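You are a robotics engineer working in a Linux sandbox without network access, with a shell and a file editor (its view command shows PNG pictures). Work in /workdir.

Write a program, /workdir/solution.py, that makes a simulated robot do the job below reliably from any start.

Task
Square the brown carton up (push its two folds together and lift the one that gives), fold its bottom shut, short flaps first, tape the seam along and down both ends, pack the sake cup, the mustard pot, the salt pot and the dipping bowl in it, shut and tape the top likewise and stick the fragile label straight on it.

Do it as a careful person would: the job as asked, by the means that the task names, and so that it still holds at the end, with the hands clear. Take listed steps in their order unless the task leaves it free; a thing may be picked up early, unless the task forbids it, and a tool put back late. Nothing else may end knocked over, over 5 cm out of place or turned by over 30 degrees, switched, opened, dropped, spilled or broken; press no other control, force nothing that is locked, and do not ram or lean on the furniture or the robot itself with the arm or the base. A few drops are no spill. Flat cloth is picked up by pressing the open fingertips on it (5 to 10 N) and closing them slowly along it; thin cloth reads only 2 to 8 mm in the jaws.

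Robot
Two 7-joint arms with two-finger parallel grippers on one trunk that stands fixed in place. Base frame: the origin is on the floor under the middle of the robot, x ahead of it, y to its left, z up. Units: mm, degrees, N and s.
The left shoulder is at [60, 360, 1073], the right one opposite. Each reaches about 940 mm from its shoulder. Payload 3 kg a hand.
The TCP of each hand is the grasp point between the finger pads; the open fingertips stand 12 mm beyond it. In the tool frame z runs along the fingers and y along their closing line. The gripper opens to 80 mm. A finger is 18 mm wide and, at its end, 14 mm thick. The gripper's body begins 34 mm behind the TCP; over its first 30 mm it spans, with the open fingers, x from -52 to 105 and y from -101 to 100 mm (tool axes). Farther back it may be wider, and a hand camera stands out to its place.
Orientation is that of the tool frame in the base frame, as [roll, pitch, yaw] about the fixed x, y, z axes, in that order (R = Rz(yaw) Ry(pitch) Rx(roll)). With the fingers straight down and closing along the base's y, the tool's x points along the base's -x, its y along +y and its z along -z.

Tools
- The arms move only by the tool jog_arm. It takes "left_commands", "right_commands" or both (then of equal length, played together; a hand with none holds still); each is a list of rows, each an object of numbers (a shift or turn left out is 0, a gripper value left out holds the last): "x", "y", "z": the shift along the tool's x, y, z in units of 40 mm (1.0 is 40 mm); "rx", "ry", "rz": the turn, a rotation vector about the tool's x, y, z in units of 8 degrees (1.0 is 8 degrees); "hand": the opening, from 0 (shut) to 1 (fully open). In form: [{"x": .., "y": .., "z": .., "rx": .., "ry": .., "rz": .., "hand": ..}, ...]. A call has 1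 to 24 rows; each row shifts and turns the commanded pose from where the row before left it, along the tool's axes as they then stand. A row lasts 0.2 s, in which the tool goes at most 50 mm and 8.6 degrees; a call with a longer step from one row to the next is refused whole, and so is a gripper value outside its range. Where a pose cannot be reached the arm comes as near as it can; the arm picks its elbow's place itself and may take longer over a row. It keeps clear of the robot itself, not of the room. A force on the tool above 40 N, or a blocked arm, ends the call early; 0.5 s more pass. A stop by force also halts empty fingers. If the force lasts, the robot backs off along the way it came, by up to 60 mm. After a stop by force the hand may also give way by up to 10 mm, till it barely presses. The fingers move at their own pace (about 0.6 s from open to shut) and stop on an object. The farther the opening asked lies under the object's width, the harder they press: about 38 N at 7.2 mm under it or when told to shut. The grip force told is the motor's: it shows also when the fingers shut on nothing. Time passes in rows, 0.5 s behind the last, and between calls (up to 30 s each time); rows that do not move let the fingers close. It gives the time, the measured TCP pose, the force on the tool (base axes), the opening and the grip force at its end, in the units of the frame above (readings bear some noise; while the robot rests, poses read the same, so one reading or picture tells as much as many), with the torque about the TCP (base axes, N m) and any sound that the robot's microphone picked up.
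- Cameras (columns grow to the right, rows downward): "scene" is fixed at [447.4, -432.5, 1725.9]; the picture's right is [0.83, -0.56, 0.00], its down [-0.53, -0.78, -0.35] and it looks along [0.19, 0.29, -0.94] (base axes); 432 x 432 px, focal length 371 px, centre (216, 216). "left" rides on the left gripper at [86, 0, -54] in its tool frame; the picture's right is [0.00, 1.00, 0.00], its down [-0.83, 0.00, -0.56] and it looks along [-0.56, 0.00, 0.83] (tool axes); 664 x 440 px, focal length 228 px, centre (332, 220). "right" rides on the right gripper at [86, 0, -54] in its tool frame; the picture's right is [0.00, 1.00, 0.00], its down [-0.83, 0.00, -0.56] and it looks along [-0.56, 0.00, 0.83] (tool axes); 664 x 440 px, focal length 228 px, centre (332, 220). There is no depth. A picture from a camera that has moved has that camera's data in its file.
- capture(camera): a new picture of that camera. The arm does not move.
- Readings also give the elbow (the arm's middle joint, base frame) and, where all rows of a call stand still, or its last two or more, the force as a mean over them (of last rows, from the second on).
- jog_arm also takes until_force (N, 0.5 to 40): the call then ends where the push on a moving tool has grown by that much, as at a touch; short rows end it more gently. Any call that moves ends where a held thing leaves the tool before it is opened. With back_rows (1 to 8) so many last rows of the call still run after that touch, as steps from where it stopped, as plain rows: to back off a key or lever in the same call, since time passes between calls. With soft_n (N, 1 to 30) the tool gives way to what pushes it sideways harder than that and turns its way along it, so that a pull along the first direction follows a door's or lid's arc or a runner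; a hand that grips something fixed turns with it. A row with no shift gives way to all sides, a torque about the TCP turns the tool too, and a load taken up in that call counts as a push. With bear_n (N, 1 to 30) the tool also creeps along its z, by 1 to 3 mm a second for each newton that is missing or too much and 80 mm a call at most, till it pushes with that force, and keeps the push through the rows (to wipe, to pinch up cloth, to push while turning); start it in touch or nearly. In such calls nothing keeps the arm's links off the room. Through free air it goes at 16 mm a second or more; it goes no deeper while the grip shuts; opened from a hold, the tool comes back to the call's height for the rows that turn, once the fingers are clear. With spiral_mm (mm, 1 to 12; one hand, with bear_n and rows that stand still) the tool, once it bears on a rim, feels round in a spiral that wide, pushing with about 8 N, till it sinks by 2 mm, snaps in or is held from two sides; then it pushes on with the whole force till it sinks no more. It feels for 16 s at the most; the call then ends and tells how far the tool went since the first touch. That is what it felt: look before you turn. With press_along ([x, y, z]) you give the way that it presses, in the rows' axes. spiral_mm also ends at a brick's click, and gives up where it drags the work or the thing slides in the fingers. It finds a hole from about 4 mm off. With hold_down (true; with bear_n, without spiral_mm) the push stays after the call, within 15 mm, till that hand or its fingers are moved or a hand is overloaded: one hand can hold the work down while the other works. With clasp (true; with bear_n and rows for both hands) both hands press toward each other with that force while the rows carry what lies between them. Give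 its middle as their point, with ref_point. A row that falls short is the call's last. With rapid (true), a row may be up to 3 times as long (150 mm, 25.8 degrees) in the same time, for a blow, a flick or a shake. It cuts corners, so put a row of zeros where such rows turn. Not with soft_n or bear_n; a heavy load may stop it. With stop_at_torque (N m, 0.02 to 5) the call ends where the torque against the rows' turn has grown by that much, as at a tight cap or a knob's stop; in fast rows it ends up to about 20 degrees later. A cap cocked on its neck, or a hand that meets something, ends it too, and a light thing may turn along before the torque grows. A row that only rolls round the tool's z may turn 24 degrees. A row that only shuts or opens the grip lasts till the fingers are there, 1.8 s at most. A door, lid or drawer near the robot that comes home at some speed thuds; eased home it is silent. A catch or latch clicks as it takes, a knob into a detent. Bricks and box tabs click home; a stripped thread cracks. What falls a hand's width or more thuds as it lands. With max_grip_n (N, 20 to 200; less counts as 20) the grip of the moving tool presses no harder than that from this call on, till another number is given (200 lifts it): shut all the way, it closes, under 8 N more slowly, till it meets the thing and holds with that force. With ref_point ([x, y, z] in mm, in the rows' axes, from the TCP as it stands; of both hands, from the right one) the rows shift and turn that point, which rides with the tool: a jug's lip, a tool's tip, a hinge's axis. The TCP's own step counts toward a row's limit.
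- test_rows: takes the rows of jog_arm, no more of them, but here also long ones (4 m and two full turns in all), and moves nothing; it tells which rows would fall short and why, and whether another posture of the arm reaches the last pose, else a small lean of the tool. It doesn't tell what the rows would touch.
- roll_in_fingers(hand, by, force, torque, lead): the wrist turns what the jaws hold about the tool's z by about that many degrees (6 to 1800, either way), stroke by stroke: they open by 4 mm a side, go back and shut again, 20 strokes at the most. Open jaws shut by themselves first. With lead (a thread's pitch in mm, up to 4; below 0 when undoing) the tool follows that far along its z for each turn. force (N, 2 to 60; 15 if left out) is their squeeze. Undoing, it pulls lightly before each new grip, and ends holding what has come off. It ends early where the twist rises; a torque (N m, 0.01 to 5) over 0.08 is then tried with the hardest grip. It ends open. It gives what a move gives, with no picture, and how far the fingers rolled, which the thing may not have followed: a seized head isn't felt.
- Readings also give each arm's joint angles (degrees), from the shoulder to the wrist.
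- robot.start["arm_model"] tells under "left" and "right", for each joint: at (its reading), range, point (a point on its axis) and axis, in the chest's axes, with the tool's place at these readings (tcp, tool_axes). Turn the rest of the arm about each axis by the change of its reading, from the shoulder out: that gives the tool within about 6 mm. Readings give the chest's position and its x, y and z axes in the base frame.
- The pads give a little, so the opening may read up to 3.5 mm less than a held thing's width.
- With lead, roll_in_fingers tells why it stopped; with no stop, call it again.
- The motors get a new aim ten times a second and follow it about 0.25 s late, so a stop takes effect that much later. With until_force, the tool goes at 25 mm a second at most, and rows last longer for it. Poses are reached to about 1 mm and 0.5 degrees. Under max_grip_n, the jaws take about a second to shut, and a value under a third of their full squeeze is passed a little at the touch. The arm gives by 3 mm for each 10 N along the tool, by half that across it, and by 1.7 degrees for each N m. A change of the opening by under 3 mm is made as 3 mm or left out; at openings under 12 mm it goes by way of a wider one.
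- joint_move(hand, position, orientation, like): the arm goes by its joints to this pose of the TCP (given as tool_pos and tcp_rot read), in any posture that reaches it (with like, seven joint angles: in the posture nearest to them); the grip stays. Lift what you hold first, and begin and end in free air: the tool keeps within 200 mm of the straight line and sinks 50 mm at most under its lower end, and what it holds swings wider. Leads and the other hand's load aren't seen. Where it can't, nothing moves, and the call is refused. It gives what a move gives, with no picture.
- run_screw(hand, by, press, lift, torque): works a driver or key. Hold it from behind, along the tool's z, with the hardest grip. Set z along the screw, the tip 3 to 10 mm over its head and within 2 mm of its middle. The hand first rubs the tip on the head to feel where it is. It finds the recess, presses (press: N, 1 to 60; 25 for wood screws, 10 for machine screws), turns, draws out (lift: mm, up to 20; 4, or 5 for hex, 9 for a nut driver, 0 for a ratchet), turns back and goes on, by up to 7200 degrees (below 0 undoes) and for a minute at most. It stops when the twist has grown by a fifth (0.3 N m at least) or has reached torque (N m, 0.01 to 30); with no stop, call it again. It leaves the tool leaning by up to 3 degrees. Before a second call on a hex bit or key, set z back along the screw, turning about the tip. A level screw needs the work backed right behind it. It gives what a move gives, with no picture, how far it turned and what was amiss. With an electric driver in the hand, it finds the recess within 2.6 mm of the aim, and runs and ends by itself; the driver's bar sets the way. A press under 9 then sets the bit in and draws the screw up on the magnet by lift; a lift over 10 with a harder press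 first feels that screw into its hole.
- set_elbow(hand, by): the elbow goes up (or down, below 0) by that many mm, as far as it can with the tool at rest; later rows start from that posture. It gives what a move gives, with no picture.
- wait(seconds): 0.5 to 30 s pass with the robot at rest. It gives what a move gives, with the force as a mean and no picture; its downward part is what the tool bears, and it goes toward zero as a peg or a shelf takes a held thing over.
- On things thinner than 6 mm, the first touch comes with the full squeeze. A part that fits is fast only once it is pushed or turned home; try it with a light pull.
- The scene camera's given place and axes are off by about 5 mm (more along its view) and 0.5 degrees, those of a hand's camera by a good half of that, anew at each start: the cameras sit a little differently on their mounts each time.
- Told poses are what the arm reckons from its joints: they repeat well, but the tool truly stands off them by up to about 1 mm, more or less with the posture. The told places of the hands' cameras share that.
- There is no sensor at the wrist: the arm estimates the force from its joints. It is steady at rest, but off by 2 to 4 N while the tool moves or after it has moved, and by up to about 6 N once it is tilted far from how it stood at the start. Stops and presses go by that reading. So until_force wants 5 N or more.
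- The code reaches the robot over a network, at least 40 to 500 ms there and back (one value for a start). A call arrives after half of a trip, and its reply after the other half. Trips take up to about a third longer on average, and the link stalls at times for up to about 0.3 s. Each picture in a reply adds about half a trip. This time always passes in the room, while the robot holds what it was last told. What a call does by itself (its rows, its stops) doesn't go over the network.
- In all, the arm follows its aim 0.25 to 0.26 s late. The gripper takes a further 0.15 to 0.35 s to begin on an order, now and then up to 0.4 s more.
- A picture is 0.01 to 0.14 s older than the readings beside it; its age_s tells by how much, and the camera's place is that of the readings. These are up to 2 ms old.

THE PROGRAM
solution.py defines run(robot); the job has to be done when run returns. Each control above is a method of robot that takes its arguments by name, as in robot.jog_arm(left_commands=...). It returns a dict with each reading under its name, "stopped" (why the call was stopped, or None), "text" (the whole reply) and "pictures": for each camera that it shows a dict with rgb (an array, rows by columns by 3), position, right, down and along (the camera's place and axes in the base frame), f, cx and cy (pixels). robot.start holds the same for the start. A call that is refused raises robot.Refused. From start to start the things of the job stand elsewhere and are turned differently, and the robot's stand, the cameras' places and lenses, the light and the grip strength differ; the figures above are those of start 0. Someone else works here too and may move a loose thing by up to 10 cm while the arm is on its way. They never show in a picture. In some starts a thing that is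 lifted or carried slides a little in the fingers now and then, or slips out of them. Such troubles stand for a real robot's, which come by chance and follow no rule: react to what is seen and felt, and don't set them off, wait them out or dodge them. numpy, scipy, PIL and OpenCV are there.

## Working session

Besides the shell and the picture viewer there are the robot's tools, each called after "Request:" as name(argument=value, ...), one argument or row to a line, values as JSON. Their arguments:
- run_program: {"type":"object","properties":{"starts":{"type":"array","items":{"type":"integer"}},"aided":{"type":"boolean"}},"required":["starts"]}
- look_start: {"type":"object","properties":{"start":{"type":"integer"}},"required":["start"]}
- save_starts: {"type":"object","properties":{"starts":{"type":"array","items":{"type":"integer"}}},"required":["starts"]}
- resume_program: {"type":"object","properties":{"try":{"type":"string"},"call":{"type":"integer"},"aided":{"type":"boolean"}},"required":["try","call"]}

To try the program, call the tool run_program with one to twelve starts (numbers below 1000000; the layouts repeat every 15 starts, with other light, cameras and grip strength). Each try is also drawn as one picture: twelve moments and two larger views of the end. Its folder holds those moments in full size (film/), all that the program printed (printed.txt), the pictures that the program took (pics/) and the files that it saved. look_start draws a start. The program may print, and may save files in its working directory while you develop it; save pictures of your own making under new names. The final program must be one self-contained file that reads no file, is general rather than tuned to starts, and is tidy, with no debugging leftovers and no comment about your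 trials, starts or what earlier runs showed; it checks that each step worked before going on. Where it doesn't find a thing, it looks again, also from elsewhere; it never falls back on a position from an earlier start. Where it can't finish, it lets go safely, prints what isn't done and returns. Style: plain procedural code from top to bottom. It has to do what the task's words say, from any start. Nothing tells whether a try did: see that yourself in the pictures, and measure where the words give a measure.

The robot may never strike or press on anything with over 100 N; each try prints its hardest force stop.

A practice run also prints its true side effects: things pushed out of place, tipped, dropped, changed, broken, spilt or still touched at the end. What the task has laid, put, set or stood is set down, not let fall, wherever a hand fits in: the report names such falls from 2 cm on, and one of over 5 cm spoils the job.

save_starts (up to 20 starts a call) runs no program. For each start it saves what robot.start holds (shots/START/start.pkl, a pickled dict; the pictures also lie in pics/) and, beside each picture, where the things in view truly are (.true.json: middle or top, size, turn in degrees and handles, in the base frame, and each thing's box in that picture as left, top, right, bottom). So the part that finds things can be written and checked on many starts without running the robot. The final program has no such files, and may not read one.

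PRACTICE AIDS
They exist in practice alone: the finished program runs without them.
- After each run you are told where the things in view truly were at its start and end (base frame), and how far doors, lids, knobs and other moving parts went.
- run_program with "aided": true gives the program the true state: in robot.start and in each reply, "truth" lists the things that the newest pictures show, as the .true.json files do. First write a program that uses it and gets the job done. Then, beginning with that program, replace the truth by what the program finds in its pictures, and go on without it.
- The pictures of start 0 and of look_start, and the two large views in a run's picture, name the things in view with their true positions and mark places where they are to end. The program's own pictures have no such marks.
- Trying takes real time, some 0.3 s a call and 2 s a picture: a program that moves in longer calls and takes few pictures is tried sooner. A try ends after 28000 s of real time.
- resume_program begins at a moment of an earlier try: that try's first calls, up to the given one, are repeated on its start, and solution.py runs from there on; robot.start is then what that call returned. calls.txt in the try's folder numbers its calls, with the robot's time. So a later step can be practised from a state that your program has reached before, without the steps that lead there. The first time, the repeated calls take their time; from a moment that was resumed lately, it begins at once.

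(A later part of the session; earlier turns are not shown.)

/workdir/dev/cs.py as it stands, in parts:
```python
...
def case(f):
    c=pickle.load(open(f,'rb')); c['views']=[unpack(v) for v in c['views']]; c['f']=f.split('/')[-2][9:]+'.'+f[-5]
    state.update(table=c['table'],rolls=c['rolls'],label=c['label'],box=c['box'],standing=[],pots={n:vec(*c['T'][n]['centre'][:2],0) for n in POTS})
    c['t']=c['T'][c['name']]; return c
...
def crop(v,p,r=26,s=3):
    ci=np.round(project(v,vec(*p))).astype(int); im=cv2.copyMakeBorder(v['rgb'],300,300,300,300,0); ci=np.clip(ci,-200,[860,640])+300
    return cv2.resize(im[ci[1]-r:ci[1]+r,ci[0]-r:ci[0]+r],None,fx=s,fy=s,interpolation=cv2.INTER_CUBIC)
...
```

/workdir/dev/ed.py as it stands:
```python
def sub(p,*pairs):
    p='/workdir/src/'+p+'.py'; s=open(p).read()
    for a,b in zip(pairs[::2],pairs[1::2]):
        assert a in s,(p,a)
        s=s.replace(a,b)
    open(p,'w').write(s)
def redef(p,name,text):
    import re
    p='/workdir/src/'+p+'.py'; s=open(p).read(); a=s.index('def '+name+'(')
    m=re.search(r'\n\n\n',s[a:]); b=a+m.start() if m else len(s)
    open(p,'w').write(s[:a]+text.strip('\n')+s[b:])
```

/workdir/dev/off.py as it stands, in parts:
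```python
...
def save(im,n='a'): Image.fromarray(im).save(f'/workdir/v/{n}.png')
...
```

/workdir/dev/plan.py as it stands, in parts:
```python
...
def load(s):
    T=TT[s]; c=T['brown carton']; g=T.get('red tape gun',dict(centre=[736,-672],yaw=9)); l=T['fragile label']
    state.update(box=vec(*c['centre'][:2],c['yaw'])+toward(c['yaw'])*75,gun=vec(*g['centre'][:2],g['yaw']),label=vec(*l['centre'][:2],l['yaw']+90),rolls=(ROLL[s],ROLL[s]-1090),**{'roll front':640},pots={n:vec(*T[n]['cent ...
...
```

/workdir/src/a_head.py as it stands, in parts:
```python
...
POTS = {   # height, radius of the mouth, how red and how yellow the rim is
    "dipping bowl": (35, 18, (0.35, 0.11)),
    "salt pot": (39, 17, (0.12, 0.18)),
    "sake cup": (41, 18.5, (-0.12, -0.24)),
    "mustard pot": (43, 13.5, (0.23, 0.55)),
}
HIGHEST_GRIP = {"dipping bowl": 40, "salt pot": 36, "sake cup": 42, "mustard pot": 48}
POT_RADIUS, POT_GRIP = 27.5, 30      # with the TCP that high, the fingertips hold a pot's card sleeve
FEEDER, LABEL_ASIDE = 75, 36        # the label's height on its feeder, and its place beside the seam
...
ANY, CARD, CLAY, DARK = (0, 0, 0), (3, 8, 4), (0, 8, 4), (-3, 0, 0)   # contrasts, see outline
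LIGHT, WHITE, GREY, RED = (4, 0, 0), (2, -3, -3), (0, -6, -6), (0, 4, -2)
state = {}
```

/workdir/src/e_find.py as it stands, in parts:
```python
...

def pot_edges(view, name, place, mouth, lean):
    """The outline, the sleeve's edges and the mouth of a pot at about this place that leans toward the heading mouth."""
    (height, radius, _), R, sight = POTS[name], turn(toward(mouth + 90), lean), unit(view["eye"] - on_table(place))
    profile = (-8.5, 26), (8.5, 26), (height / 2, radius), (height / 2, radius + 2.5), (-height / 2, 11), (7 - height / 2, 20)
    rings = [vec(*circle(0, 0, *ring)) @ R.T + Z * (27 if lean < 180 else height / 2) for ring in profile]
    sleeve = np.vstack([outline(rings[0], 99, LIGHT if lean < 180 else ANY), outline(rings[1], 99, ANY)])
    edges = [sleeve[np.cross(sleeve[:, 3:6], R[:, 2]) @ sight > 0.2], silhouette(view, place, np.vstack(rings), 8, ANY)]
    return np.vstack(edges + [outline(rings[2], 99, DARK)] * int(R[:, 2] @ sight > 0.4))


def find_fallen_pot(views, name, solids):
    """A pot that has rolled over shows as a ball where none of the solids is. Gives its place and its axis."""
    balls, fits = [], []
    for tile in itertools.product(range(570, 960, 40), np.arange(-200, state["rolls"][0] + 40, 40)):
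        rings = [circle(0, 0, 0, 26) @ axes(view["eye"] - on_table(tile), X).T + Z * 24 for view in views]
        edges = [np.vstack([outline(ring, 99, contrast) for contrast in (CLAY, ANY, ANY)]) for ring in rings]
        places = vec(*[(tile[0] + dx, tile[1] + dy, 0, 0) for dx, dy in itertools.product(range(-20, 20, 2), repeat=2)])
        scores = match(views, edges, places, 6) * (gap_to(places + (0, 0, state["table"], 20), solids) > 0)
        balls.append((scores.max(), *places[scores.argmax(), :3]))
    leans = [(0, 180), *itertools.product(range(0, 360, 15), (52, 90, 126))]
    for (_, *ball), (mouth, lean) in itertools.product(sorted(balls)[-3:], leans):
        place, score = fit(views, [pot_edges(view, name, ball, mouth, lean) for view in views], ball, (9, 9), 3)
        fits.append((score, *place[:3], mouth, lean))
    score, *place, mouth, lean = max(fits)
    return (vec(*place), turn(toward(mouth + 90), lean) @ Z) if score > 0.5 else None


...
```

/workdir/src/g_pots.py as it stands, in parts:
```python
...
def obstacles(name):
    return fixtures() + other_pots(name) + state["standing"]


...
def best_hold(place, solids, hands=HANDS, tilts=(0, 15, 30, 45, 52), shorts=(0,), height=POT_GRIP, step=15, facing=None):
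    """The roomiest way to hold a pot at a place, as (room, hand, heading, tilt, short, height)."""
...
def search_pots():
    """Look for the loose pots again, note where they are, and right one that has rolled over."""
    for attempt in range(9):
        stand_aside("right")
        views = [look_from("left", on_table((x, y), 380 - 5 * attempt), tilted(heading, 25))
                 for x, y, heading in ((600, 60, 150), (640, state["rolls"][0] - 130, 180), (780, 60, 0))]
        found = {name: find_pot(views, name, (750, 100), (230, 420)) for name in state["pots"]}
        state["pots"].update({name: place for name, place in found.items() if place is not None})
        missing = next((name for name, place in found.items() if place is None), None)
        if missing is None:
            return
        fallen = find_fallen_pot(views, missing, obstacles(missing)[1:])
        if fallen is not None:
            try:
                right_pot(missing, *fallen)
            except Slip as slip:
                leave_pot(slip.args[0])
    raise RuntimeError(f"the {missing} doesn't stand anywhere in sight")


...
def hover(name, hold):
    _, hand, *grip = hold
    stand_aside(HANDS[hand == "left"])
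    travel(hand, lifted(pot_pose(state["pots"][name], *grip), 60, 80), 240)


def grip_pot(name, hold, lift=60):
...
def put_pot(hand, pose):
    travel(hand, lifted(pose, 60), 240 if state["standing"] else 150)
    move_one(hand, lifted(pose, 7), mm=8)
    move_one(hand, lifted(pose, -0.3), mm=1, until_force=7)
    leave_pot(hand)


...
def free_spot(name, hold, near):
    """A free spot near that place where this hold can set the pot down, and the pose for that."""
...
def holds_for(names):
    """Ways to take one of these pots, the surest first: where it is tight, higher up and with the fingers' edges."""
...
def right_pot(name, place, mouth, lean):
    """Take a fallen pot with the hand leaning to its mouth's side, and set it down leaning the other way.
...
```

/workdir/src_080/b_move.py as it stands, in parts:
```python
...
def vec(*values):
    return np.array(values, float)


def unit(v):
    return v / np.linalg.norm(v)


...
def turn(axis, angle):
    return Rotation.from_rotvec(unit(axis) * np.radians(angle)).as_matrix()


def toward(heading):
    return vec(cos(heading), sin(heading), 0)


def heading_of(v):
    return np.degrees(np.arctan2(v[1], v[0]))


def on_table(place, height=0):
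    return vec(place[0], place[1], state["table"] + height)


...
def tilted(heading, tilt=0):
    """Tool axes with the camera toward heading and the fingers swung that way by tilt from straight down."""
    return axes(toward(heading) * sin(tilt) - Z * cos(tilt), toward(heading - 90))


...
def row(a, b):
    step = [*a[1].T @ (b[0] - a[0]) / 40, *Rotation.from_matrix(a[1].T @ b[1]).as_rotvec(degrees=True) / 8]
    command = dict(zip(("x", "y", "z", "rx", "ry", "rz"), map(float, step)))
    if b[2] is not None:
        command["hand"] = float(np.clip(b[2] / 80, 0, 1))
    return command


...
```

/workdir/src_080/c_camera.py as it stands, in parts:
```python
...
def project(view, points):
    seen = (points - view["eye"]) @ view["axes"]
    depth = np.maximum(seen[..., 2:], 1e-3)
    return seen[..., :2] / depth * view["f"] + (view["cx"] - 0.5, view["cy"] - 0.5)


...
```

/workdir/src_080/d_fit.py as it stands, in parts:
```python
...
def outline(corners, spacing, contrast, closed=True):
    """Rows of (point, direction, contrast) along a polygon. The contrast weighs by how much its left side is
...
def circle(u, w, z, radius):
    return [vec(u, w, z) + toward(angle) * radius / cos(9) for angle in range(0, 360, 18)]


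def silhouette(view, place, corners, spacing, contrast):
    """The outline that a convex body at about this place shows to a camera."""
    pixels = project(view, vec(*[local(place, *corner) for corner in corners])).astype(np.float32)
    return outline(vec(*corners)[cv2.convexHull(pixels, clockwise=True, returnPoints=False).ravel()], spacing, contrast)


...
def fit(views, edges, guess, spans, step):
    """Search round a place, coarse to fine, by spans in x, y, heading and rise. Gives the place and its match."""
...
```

```bash
cd /workdir; cat dev/x_tip2.py; cat dev/cs2.py; cat dev/fp4.py; cat dev/build; cat dev/harness.py
```

```text
def pack_view(v):
    d={k:v[k] for k in ('eye','axes','f','cx','cy','hand')}
    d['png']=cv2.imencode('.png',v['rgb'])[1]; d['clearpng']=cv2.imencode('.png',v['clear'])[1]; return d
_ffp=find_fallen_pot; K=[0]
def find_fallen_pot(views,name,solids):
    say('CASE',name,D['T'][name])
    if K[0]<10: pickle.dump(dict(name=name,T=D['T'],views=[pack_view(v) for v in views],table=state['table'],rolls=state['rolls'],label=state['label'],box=state['box']),open(f'case{K[0]}.pkl','wb'))
    K[0]+=1
    return _ffp(views,name,solids)
def tipping():
    rng=np.random.default_rng(int(abs(state['reading']['left_force'][0])*1000+state['table']*100))
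    clear_pots(carton_way())
    state['keep out'],state['standing']=[solid(state['box'],181,127,30)],[]
    for name in list(POTS)[::-1]*2:
        if K[0]>=6: break
        p=state['pots'][name]
        hold=next((h for h in (best_hold(p,obstacles(name),tilts=(t,)) for t in rng.permutation([-30,52])) if h[0]>4),None)
        if hold is None: continue
        near=(rng.uniform(700,800),rng.uniform(0,state['rolls'][0]-100))
        pose=free_spot(name,(*hold[:3],52 if hold[3]<10 else -30,0,POT_GRIP),near)[1]
        if pose is None or pose[0][0]<660: continue
        try:
            if pick_pot(name,hold):
                travel(hold[1],lifted(pose,60),150)
                move_one(hold[1],lifted(pose,rng.choice([3,3,15])),mm=8)
                leave_pot(hold[1])
        except Slip as s: leave_pot(s.args[0])
        say('TIPPED',name); search_pots()
    print([D['T'][n]['tilt'] for n in POTS],K)
STEPS=[survey,tipping]
from cs import *
T=[]
for f in sorted(glob.glob('../runs/082_start1/case[1-7].pkl')+glob.glob('../runs/082_start13/case*.pkl')):
    c=case(f); im=np.hstack([crop(v,c['t']['centre'],22,3) for v in c['views']]); cv2.putText(im,f"{c['f']} t{c['t']['tilt']}",(2,12),0,.45,(255,255,255),1); T.append(im)
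T+=[T[0]*0]*(-len(T)%3); save(np.vstack([np.hstack(T[k:k+3]) for k in range(0,len(T),3)]))
from cs import *
import inspect
src=open('/workdir/src/e_find.py').read(); a=src.index('def find_fallen_pot'); b=src.index('def find_rolls')
exec(src[a:b].replace('return (vec(*place), turn(toward(mouth + 90), lean) @ Z) if score > 0.5 else None','return balls,fits'),G)
def one(f):
    c=case(f); balls,fits=G['find_fallen_pot'](c['views'],c['name'],obstacles(c['name'])[1:]); tc=c['t']['centre'][:2]
    b=max(fits); d=lambda r:np.hypot(r[1]-tc[0],r[2]-tc[1])
    by={l:max([r[0] for r in fits if r[5]==l and d(r)<25]+[0]) for l in (52,90,126,180)}
    return f"{c['f']:5} {c['name'][:4]} t{c['t']['tilt']:3} -> l{b[5]:3} m{b[4]:3} err {d(b):4.1f} "+' '.join(f'{v:.2f}' for v in by.values())+f" other {max([r[0] for r in fits if d(r)>40]+[0]):.2f} ball {max(balls)[0]:.2f}"
if __name__=='__main__':
    import multiprocessing as mp
    with mp.Pool(2) as P: print(*P.map(one,fallen()+sorted(glob.glob('../runs/08[2-9]*/case*.pkl')),1),sep='\n')
#!/usr/bin/env python3
"""build [from=RUN:stage[:first]] [last=stage] [only=a,b] [add=file]"""
import sys,glob,base64,pickle,py_compile
o=dict(a.split('=') for a in sys.argv[1:]); s=''.join(open(f).read() for f in sorted(glob.glob('/workdir/src/[a-y]_*.py')))
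saved=first=None
if 'from' in o:
    r,st,*f=o['from'].split(':'); first=f[0] if f else st; saved=[]
    for p in sorted(p for x in r.split(',') for p in glob.glob(f'/workdir/runs/{x}'+('' if '_' in x else '*')+f'/at_{st}.pkl')):
        b=open(p,'rb').read(); saved.append(base64.b64encode(b).decode()); print('resume',p.split('/')[-2],'call',pickle.loads(b)['n'])
if 'add' in o: s+=open('/workdir/dev/'+o['add']).read()
watch=[w for w in open('/workdir/dev/watch').read().split() if f'def {w}(' in s]
s+=f"\nSAVED={saved!r}\nFIRST={first!r}\nLAST={o.get('last')!r}\nONLY={o['only'].split(',') if 'only' in o else None!r}\nWATCH={watch!r}\n"+open('/workdir/dev/harness.py').read()
open('/workdir/solution.py','w').write(s); py_compile.compile('/workdir/solution.py',doraise=True); print('built',s.count('\n'))


# ================================================================ development harness
import pickle, base64, sys, traceback
D={'n':0,'T':{},'log':[],'views':[]}
def _truth():
    T=D['T']; seen=D.get('seen',()); s=''
    for n,t in sorted(T.items()):
        if n not in seen: continue
        if n=='brown carton': s+=f" C{[int(a) for a in t['centre']]}/{t['yaw']:.0f}/{t['tilt']}".replace(', ',',')
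        elif n.startswith('brown carton'):
            if 'now' in t and abs(t['now'])>1.5 and not ('bottom' in n and abs(t['now']-90)<1) and n[13:] not in('back wall','right wall'): s+=' '+''.join(w[0] for w in n.split()[2:4])+f"={t['now']:.0f}"
        elif 'centre' in t:
            k=(tuple(t['centre']),t.get('tilt'))
            if D.get('last',{}).get(n)!=k: s+=f" {n.split()[-1 if 'pot' not in n else 0][:4]}{[int(a) for a in t['centre']]}".replace(', ',',')+(f"/{t['yaw']:.0f}" if n not in POTS else '')+(f"t{t['tilt']}" if t.get('tilt') else '')
            D.setdefault('last',{})[n]=k
    return s
def _true_box():
    T=D['T']; c=T['brown carton']; yaw=(c['yaw']+135)%180-135
    for a,b in (('brown carton','brown carton back wall'),('brown carton left wall','brown carton right wall')):
        if a in D['seen2'] and b in D['seen2']: return vec(*(vec(*T[a]['centre'])+T[b]['centre'])[:2]/2,yaw)
def say(*a): D['log'].append(' '.join(str(x) for x in a)); open('log.txt','a').write(D['log'][-1]+'\n')
_call=call
def call(name,**kw):
    r=_call(name,**kw); D['n']+=1
    tr=[t for t in r.get('truth',[]) or [] if isinstance(t,dict)]
    for t in tr: D['T'][t['name']]=t
    D['seen2']=set(D.get('seen',()))|{t['name'] for t in tr}; D['seen']={t['name'] for t in tr}
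    f=sys._getframe(1)
    while f.f_code.co_name in ('move','<dictcomp>','move_one','move_both','travel','look','<listcomp>','shut','let_go'): f=f.f_back
    s=f"{D['n']} {f.f_code.co_name}:{f.f_lineno-f.f_code.co_firstlineno}"
    if name=='capture': s+=' cap '+kw['camera']
    else:
        for h in HANDS:
            if h+'_commands' in kw or name!='jog_arm': s+=f" {h[0].upper()}{np.round(force(h)).astype(int).tolist()}w{width(h):.0f}".replace(', ',',')
        s+=' '+' '.join(l[:130] for l in r['text'].split('\n') if not (l.startswith(('time_s','left_','right_','chest','stops so')) or 'joints allow' in l or 'picture' in l))
        D.setdefault('q',[]).append((D['n'],f.f_code.co_name,*[state['reading'][h+'_joint angles'] for h in HANDS],*[width(h) for h in HANDS]))
    for h in HANDS:
        p,R,_=measured(h); rel=None
        if state['reading'][h+'_grasp_force']>8:
            for t in tr:
                if 'carton' not in t['name'] and 'feeder' not in t['name'] and 'centre' in t and np.linalg.norm(t['centre']-p)<(25 if t['name'] in POTS else 70):
                    rel=R.T@(t['centre']-p); old=D.get('rel'+h)
                    if old is not None and np.linalg.norm(rel-old)>2.2: s+=f" SLID {t['name']} {rel-old} stop"
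        if rel is not None or state['reading'][h+'_grasp_force']<8: D['rel'+h]=rel
    say(s+_truth()); return r
_move=move
def move(left=None,right=None,**k):
    r=_move(left,right,**k)
    for h,w in zip(HANDS,(left,right)):
        e=measured(h)[0]-aim(h)[0]
        if w is not None and np.linalg.norm(e)>2.5: say(f"   OFF {h} {e}")
    return r
def _wrap(name):
    g=globals()[name]
    def w(*a,**k):
        r=g(*a,**k); s=f"   {name} {[x for x in a if isinstance(x,str)]} -> {r}"
        if name=='find_box' and 'brown carton' in D['T']: s+=f" true {_true_box()}"
        say(s.replace('array','').replace('np.float64','').replace('np.float32','')); return r
    globals()[name]=w
np.set_printoptions(precision=1,suppress=True,linewidth=200)
for _n in WATCH: _wrap(_n)
def run(robot):
    import time; say('t0',time.time())
    state.update(robot=robot,reading=robot.start,heard='',mount={}); state['taken at']={}; state['shifted']=[]
    state['aim']={h:measured(h) for h in HANDS}
    if SAVED: d=min((pickle.loads(base64.b64decode(x)) for x in SAVED),key=lambda d:sum(np.linalg.norm(d.get('now',d['aim'])[h][0]-measured(h)[0])*(1 if h=='right' or 'now' in d else .1) for h in HANDS)); say('picked',d['n']); D['n']=d.pop('n'); state.update(d)
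    names=[s.__name__ for s in STEPS]
    try:
        for n in (ONLY or names[names.index(FIRST or names[0]):names.index(LAST or names[-1])+1]):
            pickle.dump(dict({k:v for k,v in state.items() if k not in('robot','reading')},n=D['n'],now={h:measured(h) for h in HANDS}),open(f'at_{n}.pkl','wb'))
            say('==',n,D['n']); globals()[n]()
        pickle.dump(dict({k:v for k,v in state.items() if k not in('robot','reading')},n=D['n'],now={h:measured(h) for h in HANDS}),open(f'at_end.pkl','wb'))
        print('OK to',n,D['n'])
    except Exception as e:
        print('FAILED in',n,D['n'],repr(e)[:200]); say(' '.join(f'{f.name}:{f.lineno}' for f in traceback.extract_tb(e.__traceback__)))
        for c in ('left','right','scene'): call('capture',camera=c)
    pickle.dump(D,open('dev.pkl','wb'))
```

```bash
cd /workdir/dev; time python fp5.py 2>&1 | cut -c1-170
```

```text
10.1  sake t 90 -> l 90 m240 err  1.5 0.53 0.78 0.53 inner 0.77 [ 4.89 -0.21 -0.38][5.26 0.17 0.29]
10.4  sake t 55 -> l 52 m270 err  1.8 0.83 0.59 0.72 inner 0.83 
12.4  salt t 90 -> l 90 m270 err  1.6 0.54 0.77 0.54 inner 0.81 [5.37 0.04 0.1 ][5.02 0.2  0.33]
16.1  sake t 90 -> l 90 m180 err  0.7 0.49 0.77 0.56 inner 0.72 [ 4.67 -0.19 -0.38][5.13 0.2  0.31]
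16.4  salt t 90 -> l 90 m180 err  0.4 0.51 0.75 0.52 inner 0.75 [5.56 0.02 0.07][5.1  0.21 0.31]
16.5  sake t 90 -> l 90 m195 err  0.6 0.49 0.77 0.53 inner 0.74 [ 4.61 -0.17 -0.35][5.03 0.2  0.31]
19.1  sake t178 -> l126 m165 err  2.4 0.42 0.42 0.46 inner 0.12 
2.1   salt t 90 -> l 90 m225 err  0.6 0.51 0.79 0.54 inner 0.78 [5.57 0.01 0.06][5.11 0.22 0.33]
2.3   must t 90 -> l 90 m330 err  1.4 0.58 0.72 0.46 inner 0.59 [4.73 0.24 0.37][5.18 0.21 0.32]
2.6   sake t 90 -> l 90 m210 err  1.1 0.59 0.81 0.61 inner 0.79 [ 4.75 -0.16 -0.33][5.09 0.22 0.33]
21.0  salt t 90 -> l 90 m180 err  1.1 0.45 0.73 0.47 inner 0.78 [5.51 0.05 0.1 ][5.15 0.2  0.3 ]
21.4  salt t 90 -> l 90 m225 err  1.1 0.46 0.78 0.52 inner 0.82 [5.53 0.01 0.04][5.15 0.19 0.29]
24.1  salt t 90 -> l 90 m210 err  1.0 0.50 0.82 0.55 inner 0.84 [5.55 0.03 0.13][5.13 0.21 0.36]
24.2  sake t 90 -> l 90 m180 err  2.5 0.51 0.81 0.56 inner 0.82 [ 4.73 -0.24 -0.36][5.19 0.2  0.34]
24.3  must t 90 -> l 90 m240 err  1.5 0.59 0.76 0.50 inner 0.71 [4.83 0.27 0.61][5.14 0.2  0.34]
24.6  sake t 90 -> l 90 m300 err  1.0 0.53 0.78 0.53 inner 0.77 [ 4.79 -0.24 -0.37][5.17 0.2  0.33]
3.1   salt t 43 -> l 52 m  0 err  4.5 0.76 0.55 0.56 inner 0.71 
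3.6   sake t 90 -> l 90 m180 err  2.5 0.52 0.82 0.55 inner 0.84 [ 4.65 -0.15 -0.33][5.05 0.27 0.35]
5.1   salt t 90 -> l 90 m225 err  1.0 0.47 0.78 0.48 inner 0.80 [5.4  0.05 0.08][5.08 0.22 0.31]
5.5   salt t172 -> l126 m180 err 14.1 0.39 0.40 0.42 inner 0.19 
7.0   salt t 90 -> l 90 m225 err  1.5 0.45 0.74 0.46 inner 0.81 [5.4  0.03 0.13][5.13 0.17 0.34]
7.1   sake t 90 -> l 90 m225 err  0.6 0.53 0.77 0.52 inner 0.74 [ 4.72 -0.2  -0.31][4.96 0.18 0.34]
8.1   salt t 90 -> l 90 m165 err  1.1 0.49 0.78 0.51 inner 0.79 [5.51 0.04 0.09][5.15 0.21 0.31]
8.5   salt t 90 -> l 90 m165 err  0.9 0.49 0.78 0.51 inner 0.81 [5.47 0.04 0.07][5.02 0.22 0.31]
1.0   salt t 90 -> l 90 m300 err  1.6 0.47 0.76 0.48 inner 0.70 [5.38 0.08 0.13][5.09 0.22 0.31]
1.1   salt t180 -> l 52 m225 err  5.1 0.55 0.52 0.54 inner 0.23 
1.2   salt t126 -> l126 m 90 err  1.8 0.65 0.52 0.70 inner 0.52 
1.3   salt t180 -> l 52 m255 err  4.3 0.57 0.53 0.54 inner 0.22 
1.4   salt t126 -> l 52 m210 err  3.9 0.66 0.54 0.65 inner 0.48 
1.5   salt t180 -> l126 m330 err  4.0 0.56 0.54 0.56 inner 0.23 
1.6   salt t126 -> l 52 m195 err  3.1 0.67 0.52 0.67 inner 0.50 
1.7   salt t171 -> l126 m330 err  6.9 0.53 0.53 0.55 inner 0.22 
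13.0  must t180 -> l 52 m240 err  3.7 0.63 0.55 0.58 inner 0.30 
14.0  must t 90 -> l 90 m210 err  0.6 0.63 0.78 0.50 inner 0.71 [4.92 0.27 0.78][5.14 0.19 0.31]
37.0  salt t 90 -> l 90 m285 err  1.7 0.50 0.71 0.54 inner 0.67 [5.48 0.07 0.18][5.22 0.17 0.32]
4.0   sake t 90 -> l 90 m165 err  2.5 0.57 0.78 0.57 inner 0.72 [ 4.62 -0.18 -0.36][4.98 0.21 0.27]
4.1   sake t 90 -> l 90 m210 err  1.4 0.53 0.82 0.56 inner 0.80 [ 4.65 -0.16 -0.39][5.07 0.21 0.27]
9.0   dipp t 90 -> l 90 m285 err  2.6 0.48 0.78 0.50 inner 0.73 [4.48 0.56 0.09][4.97 0.19 0.29]
real	0m19.063s
user	0m36.863s
sys	0m0.256s
```

```bash
cd /workdir/dev; cat > /tmp/e.py <<'EOF'
from ed import *
redef('e_find','pot_edges','''def pot_edges(view, name, place, mouth, lean):
    """The sleeve's edges, the outline and the mouth of a pot at about this place that leans toward the heading mouth."""
    (height, radius, glaze), R, sight = POTS[name], turn(toward(mouth + 90), lean), unit(view["eye"] - on_table(place))
    profile = (-8.5, 26), (8.5, 26), (height / 2, radius), (height / 2, radius + 2.5), (-height / 2, 11), (7 - height / 2, 20)
    rings = [vec(*circle(0, 0, *ring)) @ R.T + Z * 27 for ring in profile]
    sleeve = np.vstack([outline(rings[0], 99, LIGHT), outline(rings[1], 99, (0, *10 * unit(vec(*glaze) - SLEEVE)))])
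    edges = [sleeve[np.cross(sleeve[:, 3:6], R[:, 2]) @ sight > 0.2], silhouette(view, place, np.vstack(rings), 8, ANY)]
    return np.vstack(edges + [outline(rings[2], 99, DARK)] * int(R[:, 2] @ sight > 0.4))
''')
sub('e_find','leans = [(0, 180), *itertools.product(range(0, 360, 15), (52, 90, 126))]\n    for (_, *ball), (mouth, lean) in itertools.product(sorted(balls)[-3:], leans):','for (_, *ball), mouth, lean in itertools.product(sorted(balls)[-3:], range(0, 360, 15), (52, 90, 126)):')
sub('a_head','POT_RADIUS, POT_GRIP = 27.5, 30 ','SLEEVE = (0.24, 0.3)                 # how red and how yellow a pot\'s card sleeve is\nPOT_RADIUS, POT_GRIP = 27.5, 30 ')
EOF
cp /tmp/e.py e27.py; python e27.py; sed -i 's/(52,90,126,180)/(52,90,126)/' fp4.py; time python fp4.py | cut -c1-150
```

```text
10.1  sake t 90 -> l 90 m240 err  1.5 0.43 0.79 0.53 other 0.00 ball 0.70
10.4  sake t 55 -> l 52 m270 err  2.0 0.82 0.60 0.71 other 0.00 ball 0.67
12.4  salt t 90 -> l 90 m270 err  1.7 0.43 0.78 0.54 other 0.00 ball 0.66
16.1  sake t 90 -> l 90 m180 err  0.7 0.38 0.77 0.56 other 0.00 ball 0.61
16.4  salt t 90 -> l 90 m180 err  0.8 0.43 0.70 0.51 other 0.40 ball 0.57
16.5  sake t 90 -> l 90 m195 err  0.9 0.37 0.77 0.54 other 0.41 ball 0.62
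19.1  sake t178 -> l126 m165 err  2.3 0.35 0.42 0.46 other 0.36 ball 0.64
2.1   salt t 90 -> l 90 m225 err  1.0 0.43 0.76 0.55 other 0.35 ball 0.63
2.3   must t 90 -> l 90 m150 err  1.6 0.47 0.68 0.46 other 0.00 ball 0.85
2.6   sake t 90 -> l 90 m210 err  1.0 0.47 0.82 0.61 other 0.35 ball 0.60
21.0  salt t 90 -> l 90 m180 err  0.6 0.39 0.69 0.47 other 0.00 ball 0.56
21.4  salt t 90 -> l 90 m225 err  1.2 0.42 0.78 0.52 other 0.39 ball 0.63
24.1  salt t 90 -> l 90 m210 err  1.0 0.43 0.82 0.55 other 0.57 ball 0.64
24.2  sake t 90 -> l 90 m180 err  1.6 0.41 0.81 0.56 other 0.56 ball 0.65
24.3  must t 90 -> l 90 m240 err  1.4 0.50 0.76 0.50 other 0.47 ball 0.87
24.6  sake t 90 -> l 90 m300 err  0.9 0.42 0.78 0.53 other 0.55 ball 0.63
3.1   salt t 43 -> l 52 m  0 err  4.9 0.76 0.54 0.55 other 0.44 ball 0.63
3.6   sake t 90 -> l 90 m180 err  2.7 0.41 0.82 0.54 other 0.39 ball 0.64
5.1   salt t 90 -> l 90 m225 err  1.3 0.41 0.78 0.49 other 0.00 ball 0.62
5.5   salt t172 -> l 90 m 90 err 23.0 0.46 0.52 0.51 other 0.47 ball 0.59
7.0   salt t 90 -> l 90 m225 err  1.3 0.37 0.74 0.46 other 0.35 ball 0.63
7.1   sake t 90 -> l 90 m225 err  0.5 0.44 0.77 0.52 other 0.36 ball 0.67
8.1   salt t 90 -> l 90 m165 err  1.2 0.38 0.78 0.52 other 0.00 ball 0.64
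8.5   salt t 90 -> l 90 m165 err  0.9 0.37 0.78 0.51 other 0.00 ball 0.65
1.0   salt t 90 -> l 90 m300 err  1.8 0.37 0.76 0.48 other 0.39 ball 0.66
1.1   salt t180 -> l126 m120 err  2.5 0.49 0.52 0.54 other 0.39 ball 0.58
1.2   salt t126 -> l126 m 90 err  1.8 0.56 0.52 0.70 other 0.39 ball 0.73
1.3   salt t180 -> l126 m270 err  5.7 0.48 0.53 0.54 other 0.00 ball 0.60
1.4   salt t126 -> l126 m 30 err  1.0 0.50 0.53 0.65 other 0.00 ball 0.72
1.5   salt t180 -> l126 m330 err  4.0 0.46 0.54 0.57 other 0.00 ball 0.60
1.6   salt t126 -> l126 m 30 err  0.4 0.50 0.53 0.67 other 0.00 ball 0.71
1.7   salt t171 -> l126 m330 err  6.9 0.44 0.53 0.56 other 0.00 ball 0.59
13.0  must t180 -> l126 m210 err  3.2 0.49 0.55 0.56 other 0.00 ball 0.83
14.0  must t 90 -> l 90 m210 err  0.8 0.50 0.78 0.50 other 0.44 ball 0.88
37.0  salt t 90 -> l 90 m285 err  1.8 0.51 0.71 0.54 other 0.00 ball 0.69
4.0   sake t 90 -> l 90 m165 err  2.5 0.48 0.78 0.57 other 0.00 ball 0.60
4.1   sake t 90 -> l 90 m210 err  1.2 0.45 0.82 0.56 other 0.40 ball 0.64
9.0   dipp t 90 -> l 90 m285 err  2.7 0.42 0.78 0.50 other 0.00 ball 0.81
real	1m43.239s
user	3m23.909s
sys	0m0.597s
```

```bash
cd /workdir/dev; cat > cs3.py <<'EOF'
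from cs import *
T=[]
for f,m in (('../runs/081_start2/case3.pkl',(330,150)),('../runs/081_start24/case3.pkl',(240,60)),('../runs/082_start14/case0.pkl',(210,30))):
    c=case(f); tc=vec(*c['t']['centre'][:2],0)
    for mm in m:
        V=c['views']; p,s=fit(V,[pot_edges(v,c['name'],tc,mm,90) for v in V],tc,(9,9),3); row=[]
        for v in V:
            ci=np.round(project(v,vec(*c['t']['centre']))); im=crop(v,c['t']['centre'],22,5)
            for q in project(v,pot_edges(v,c['name'],p,mm,90)[:,:3]+on_table(p)):
                cv2.circle(im,tuple(((q-ci+22.5)*5).astype(int).tolist()),1,(255,0,0),-1)
            row.append(im)
        im=np.hstack(row); cv2.putText(im,f"{c['f']} m{mm} {s:.2f}",(2,12),0,.45,(255,255,255),1); T.append(im)
save(np.vstack([np.hstack(T[k:k+2]) for k in range(0,len(T),2)]))
EOF
python cs3.py; grep -n "def save" -A4 lib0.py
```

```text
(no output)
```

```bash
cd /workdir; ls -t v | head -3
```

```text
a.png
lay.png
b.png
```

View /workdir/v/a.png

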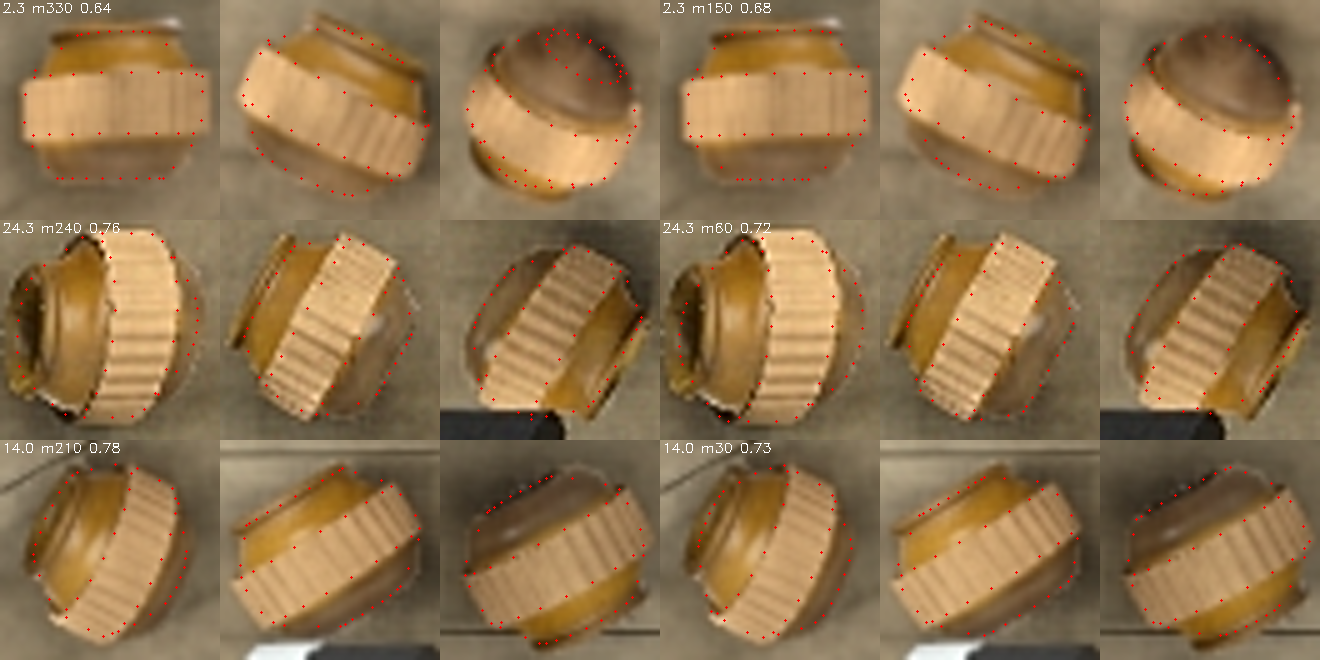

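```bash
cd /workdir/dev; cat > e28.py <<'EOF'
from ed import *
sub('e_find','''    return (vec(*place), turn(toward(mouth + 90), lean) @ Z) if score > 0.5 else None
''','''    if score > 0.62:
        return vec(*place), turn(toward(mouth + 90), lean) @ Z
    score, *place = max(balls)   # upside down, it shows neither its mouth nor its glaze
    return (vec(*place), -Z) if score > 0.53 else None
''')
redef('g_pots','right_pot','''def right_pot(name, place, axis):
    """Take a fallen pot with the hand leaning one way, and set it down leaning the other way, as upright as may be.
    Where there is no room for that, any hold brings it into the open."""
    def best_turn(hold):
        held = tilted(*hold[2:4]).T @ axis
        return max(((tilted(hold[2], tilt) @ held)[2] - abs(tilt - hold[3]) / 2000, tilt) for tilt in range(-30, 53, 2))

    state["pots"][name] = place
    holds = [best_hold(place, obstacles(name), tilts=(tilt,), facing=heading_of(axis) + side)
             for tilt in (-30, 52, -15, 35, 0, 20) for side in range(0, 360, 45)]
    roomy = sorted((hold for hold in holds if hold[0] > 1), key=best_turn, reverse=True)
    for hold in itertools.chain(roomy, (hold for _, hold in holds_for([name]))):
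        pose = free_spot(name, (*hold[:3], best_turn(hold)[1], 0, POT_GRIP + hold[4]), (740, place[1]))[1]
        if pose is not None:
            hover(name, hold)
            if grip_pot(name, hold):
                put_pot(hold[1], pose)
            return
    raise RuntimeError(f"no hand can get at the {name}, which has rolled over")
''')
EOF
python e28.py; C=1 N=40 W=170 ./lg 082_start14 "^7[89] "; cat > q7.py <<'EOF'
import pickle,numpy as np
D=pickle.load(open('../runs/082_start14/dev.pkl','rb'))
for q in D['q']:
    if q[0]>76: print(q[0],q[1],np.round(q[2]).astype(int),np.round(q[3]).astype(int))
EOF
python q7.py; cat kin.py
```

```text
find_pot ['mustard pot'] -> [734.8 -34.8 0. ]
81 grip_pot:4 R[-1,-1,0]w54 must[734,-34,761]
82 grip_pot:6 R[0,-1,-3]w54 must[723,-37,820]
pick_pot ['mustard pot'] -> True
83 tipping:14 R[0,-1,-2]w54 must[768,-32,887]t74
84 tipping:14 R[0,0,-2]w54 must[775,-29,829]t82
85 tipping:15 R[-1,0,-2]w54 must[789,-19,772]t82
86 leave_pot:1 R[-2,0,-1]w70 must[781,-15,767]t90
87 leave_pot:2 R[1,0,-3]w70 must[778,-11,767]t90
TIPPED mustard pot
88 stand_aside:3 R[1,0,-1]w80 right hand out of reach, row 16 (row 16: joint 5, 6 at its end (1 is at the shoulder); short by
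89 stand_aside:3 R[0,0,-1]w80 right hand out of reach, row 1 (row 1: joint 5, 6 at its end (1 is at the shoulder); short by 8.
90 stand_aside:3 R[1,0,-2]w80 right hand out of reach, row 1 (row 1: joint 5, 6 at its end (1 is at the shoulder); short by 6.
91 stand_aside:3 R[0,-1,-2]w80 right hand out of reach, row 1 (row 1: joint 5, 6 at its end (1 is at the shoulder); short by 5.
92 stand_aside:3 R[0,-1,-1]w80 right hand out of reach, row 1 (row 1: joint 5, 6 at its end (1 is at the shoulder); short by 12
77 unwind [-10 -21   1 141   0  60  -9] [-29 -21  16 140   6  61 -16]
78 hover [-10 -21   1 141   0  60  -9] [ 15  45   8  98 -49  11  51]
80 grip_pot [-10 -21   1 141   0  60  -9] [ 18  54   5  91 -52   8  54]
81 grip_pot [-10 -21   1 141   0  60  -9] [ 18  54   5  91 -52   8  55]
82 grip_pot [-10 -21   1 141   0  60 -10] [ 15  45   8  98 -50  11  52]
83 tipping [-10 -21   1 141   0  60  -9] [   5   49   15   85 -102   -2  -61]
84 tipping [-10 -21   1 141   0  60  -9] [  -1   61   27   75 -139    2  -69]
85 tipping [-10 -21   1 141   0  60  -9] [   2   71   26   64 -139    2  -72]
86 leave_pot [-10 -21   1 141   0  60  -9] [   3   70   24   64 -137    1  -72]
87 leave_pot [-10 -21   1 141   0  60  -9] [   0   59   25   75 -137    2  -70]
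88 stand_aside [-10 -21   1 141   0  60  -9] [  11   26    2   89 -164  -33   41]
89 stand_aside [-10 -21   1 141   0  60 -10] [  10   25    2   90 -162  -33   42]
90 stand_aside [-10 -21   1 141   0  60 -10] [  11   24    0   92 -162  -33   44]
91 stand_aside [-10 -21   1 141   0  60 -10] [  10   23    0   93 -161  -32   45]
92 stand_aside [-10 -21   1 141   0  60 -10] [   7   23    5   93 -164  -32   48]
import numpy as np, pickle
from lib0 import *
AM=pickle.load(open('/workdir/shots/0/start.pkl','rb'))['arm_model']
CH=A(0,0,1073.2)
def rod(k,a):
    K=np.array([[0,-k[2],k[1]],[k[2],0,-k[0]],[-k[1],k[0],0]]); return np.eye(3)+np.sin(a)*K+(1-np.cos(a))*K@K
M={h:dict(at=np.array(m['at']),pt=np.array(m['point'])+CH,ax=np.array([unit(a) for a in m['axis']]),tcp=np.array(m['tcp'])+CH,R=np.array(m['tool_axes']).T,lim=np.array(m['range'])) for h,m in AM.items()}
def fk(h,q):
    m=M[h]; R=np.eye(3); t=np.zeros(3); P=[];K=[]
    for i in range(7):
        P.append(R@m['pt'][i]+t); K.append(R@m['ax'][i])
        Q=rod(m['ax'][i],np.radians(q[i]-m['at'][i])); t=t+R@(m['pt'][i]-Q@m['pt'][i]); R=R@Q
    return R@m['tcp']+t,R@m['R'],np.array(P),np.array(K)
HOME=A(10,10,0,110,0,60,0)
def ik(h,p,R,q=None,it=60,pull=0.0):
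    q=HOME.copy() if q is None else np.array(q,float); lim=M[h]['lim']
    for i in range(it):
        pp,RR,P,K=fk(h,q)
        e=np.r_[(p-pp)/300,Rot.from_matrix(R@RR.T).as_rotvec()]
        if np.linalg.norm(e)<1e-3: break
        J=np.vstack([np.cross(K,pp-P).T/300,K.T]); W=np.ones(7)
        for _ in range(2):
            Jw=J*W; dq=np.degrees(Jw.T@np.linalg.solve(Jw@Jw.T+1e-3*np.eye(6),e))
            bad=((q<=lim[:,0]+1e-6)&(dq<0))|((q>=lim[:,1]-1e-6)&(dq>0))
            if not bad.any(): break
            W[bad]=0
        dq*=min(1,20/max(abs(dq).max(),1e-9)); q=np.clip(q+dq,lim[:,0],lim[:,1])
    return q,np.linalg.norm(e)*300
def margin(h,q):
    l=M[h]['lim'].copy(); l[3,0]=27
    return min((q-l[:,0]).min(),(l[:,1]-q).min())
def track(h,poses,q=None):
    q=HOME.copy() if q is None else q; out=[]
    cur=fk(h,q)[:2]
    for b in poses:
        worst=0;mg=99
        for p,R,_ in interp(cur,b,nsteps(cur,b,40,8)):
            q,e=ik(h,p,R,q); worst=max(worst,e); mg=min(mg,margin(h,q))
        out.append((q,worst,mg)); cur=b
    return out
if __name__=='__main__':
    print(fk('right',[59,37,-27,118,-29,6,69])[0],fk('left',[35,58,-32,69,-1,59,93])[0])
    # top taping: travel direction angle td, box centre, grip tilt g
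    def gunpose(roller,t,up,lam,g,ga=-60):
        f=-up*cs(lam)-t*sn(lam); b=-t*cs(lam)+up*sn(lam); n=np.cross(f,b)
        R=frame(-n*cs(g)+f*sn(g),y=b)
        return roller+f*(ga-143)+b*33,R
    for g in (0,30,50):
      for c in (A(680,-100,840),A(680,-280,840)):
        for td in (180,150,120,90,60):
            t=rot(Z,td)@X
            P=[gunpose(c-t*117+Z*40,t,Z,10,g),gunpose(c-t*117-Z*50,t,Z,10,g),gunpose(c-t*105+Z*12,t,Z,15,g),gunpose(c+t*105+Z*12,t,Z,50,g),gunpose(c+t*117-Z*60,t,Z,50,g)]
            o=track('right',P)
            print(g,c[1],td,' | '.join(f"{e:.0f}/{m:.0f}" for q,e,m in o),o[1][0].round(),o[4][0].round(),P[4][0].round())
```

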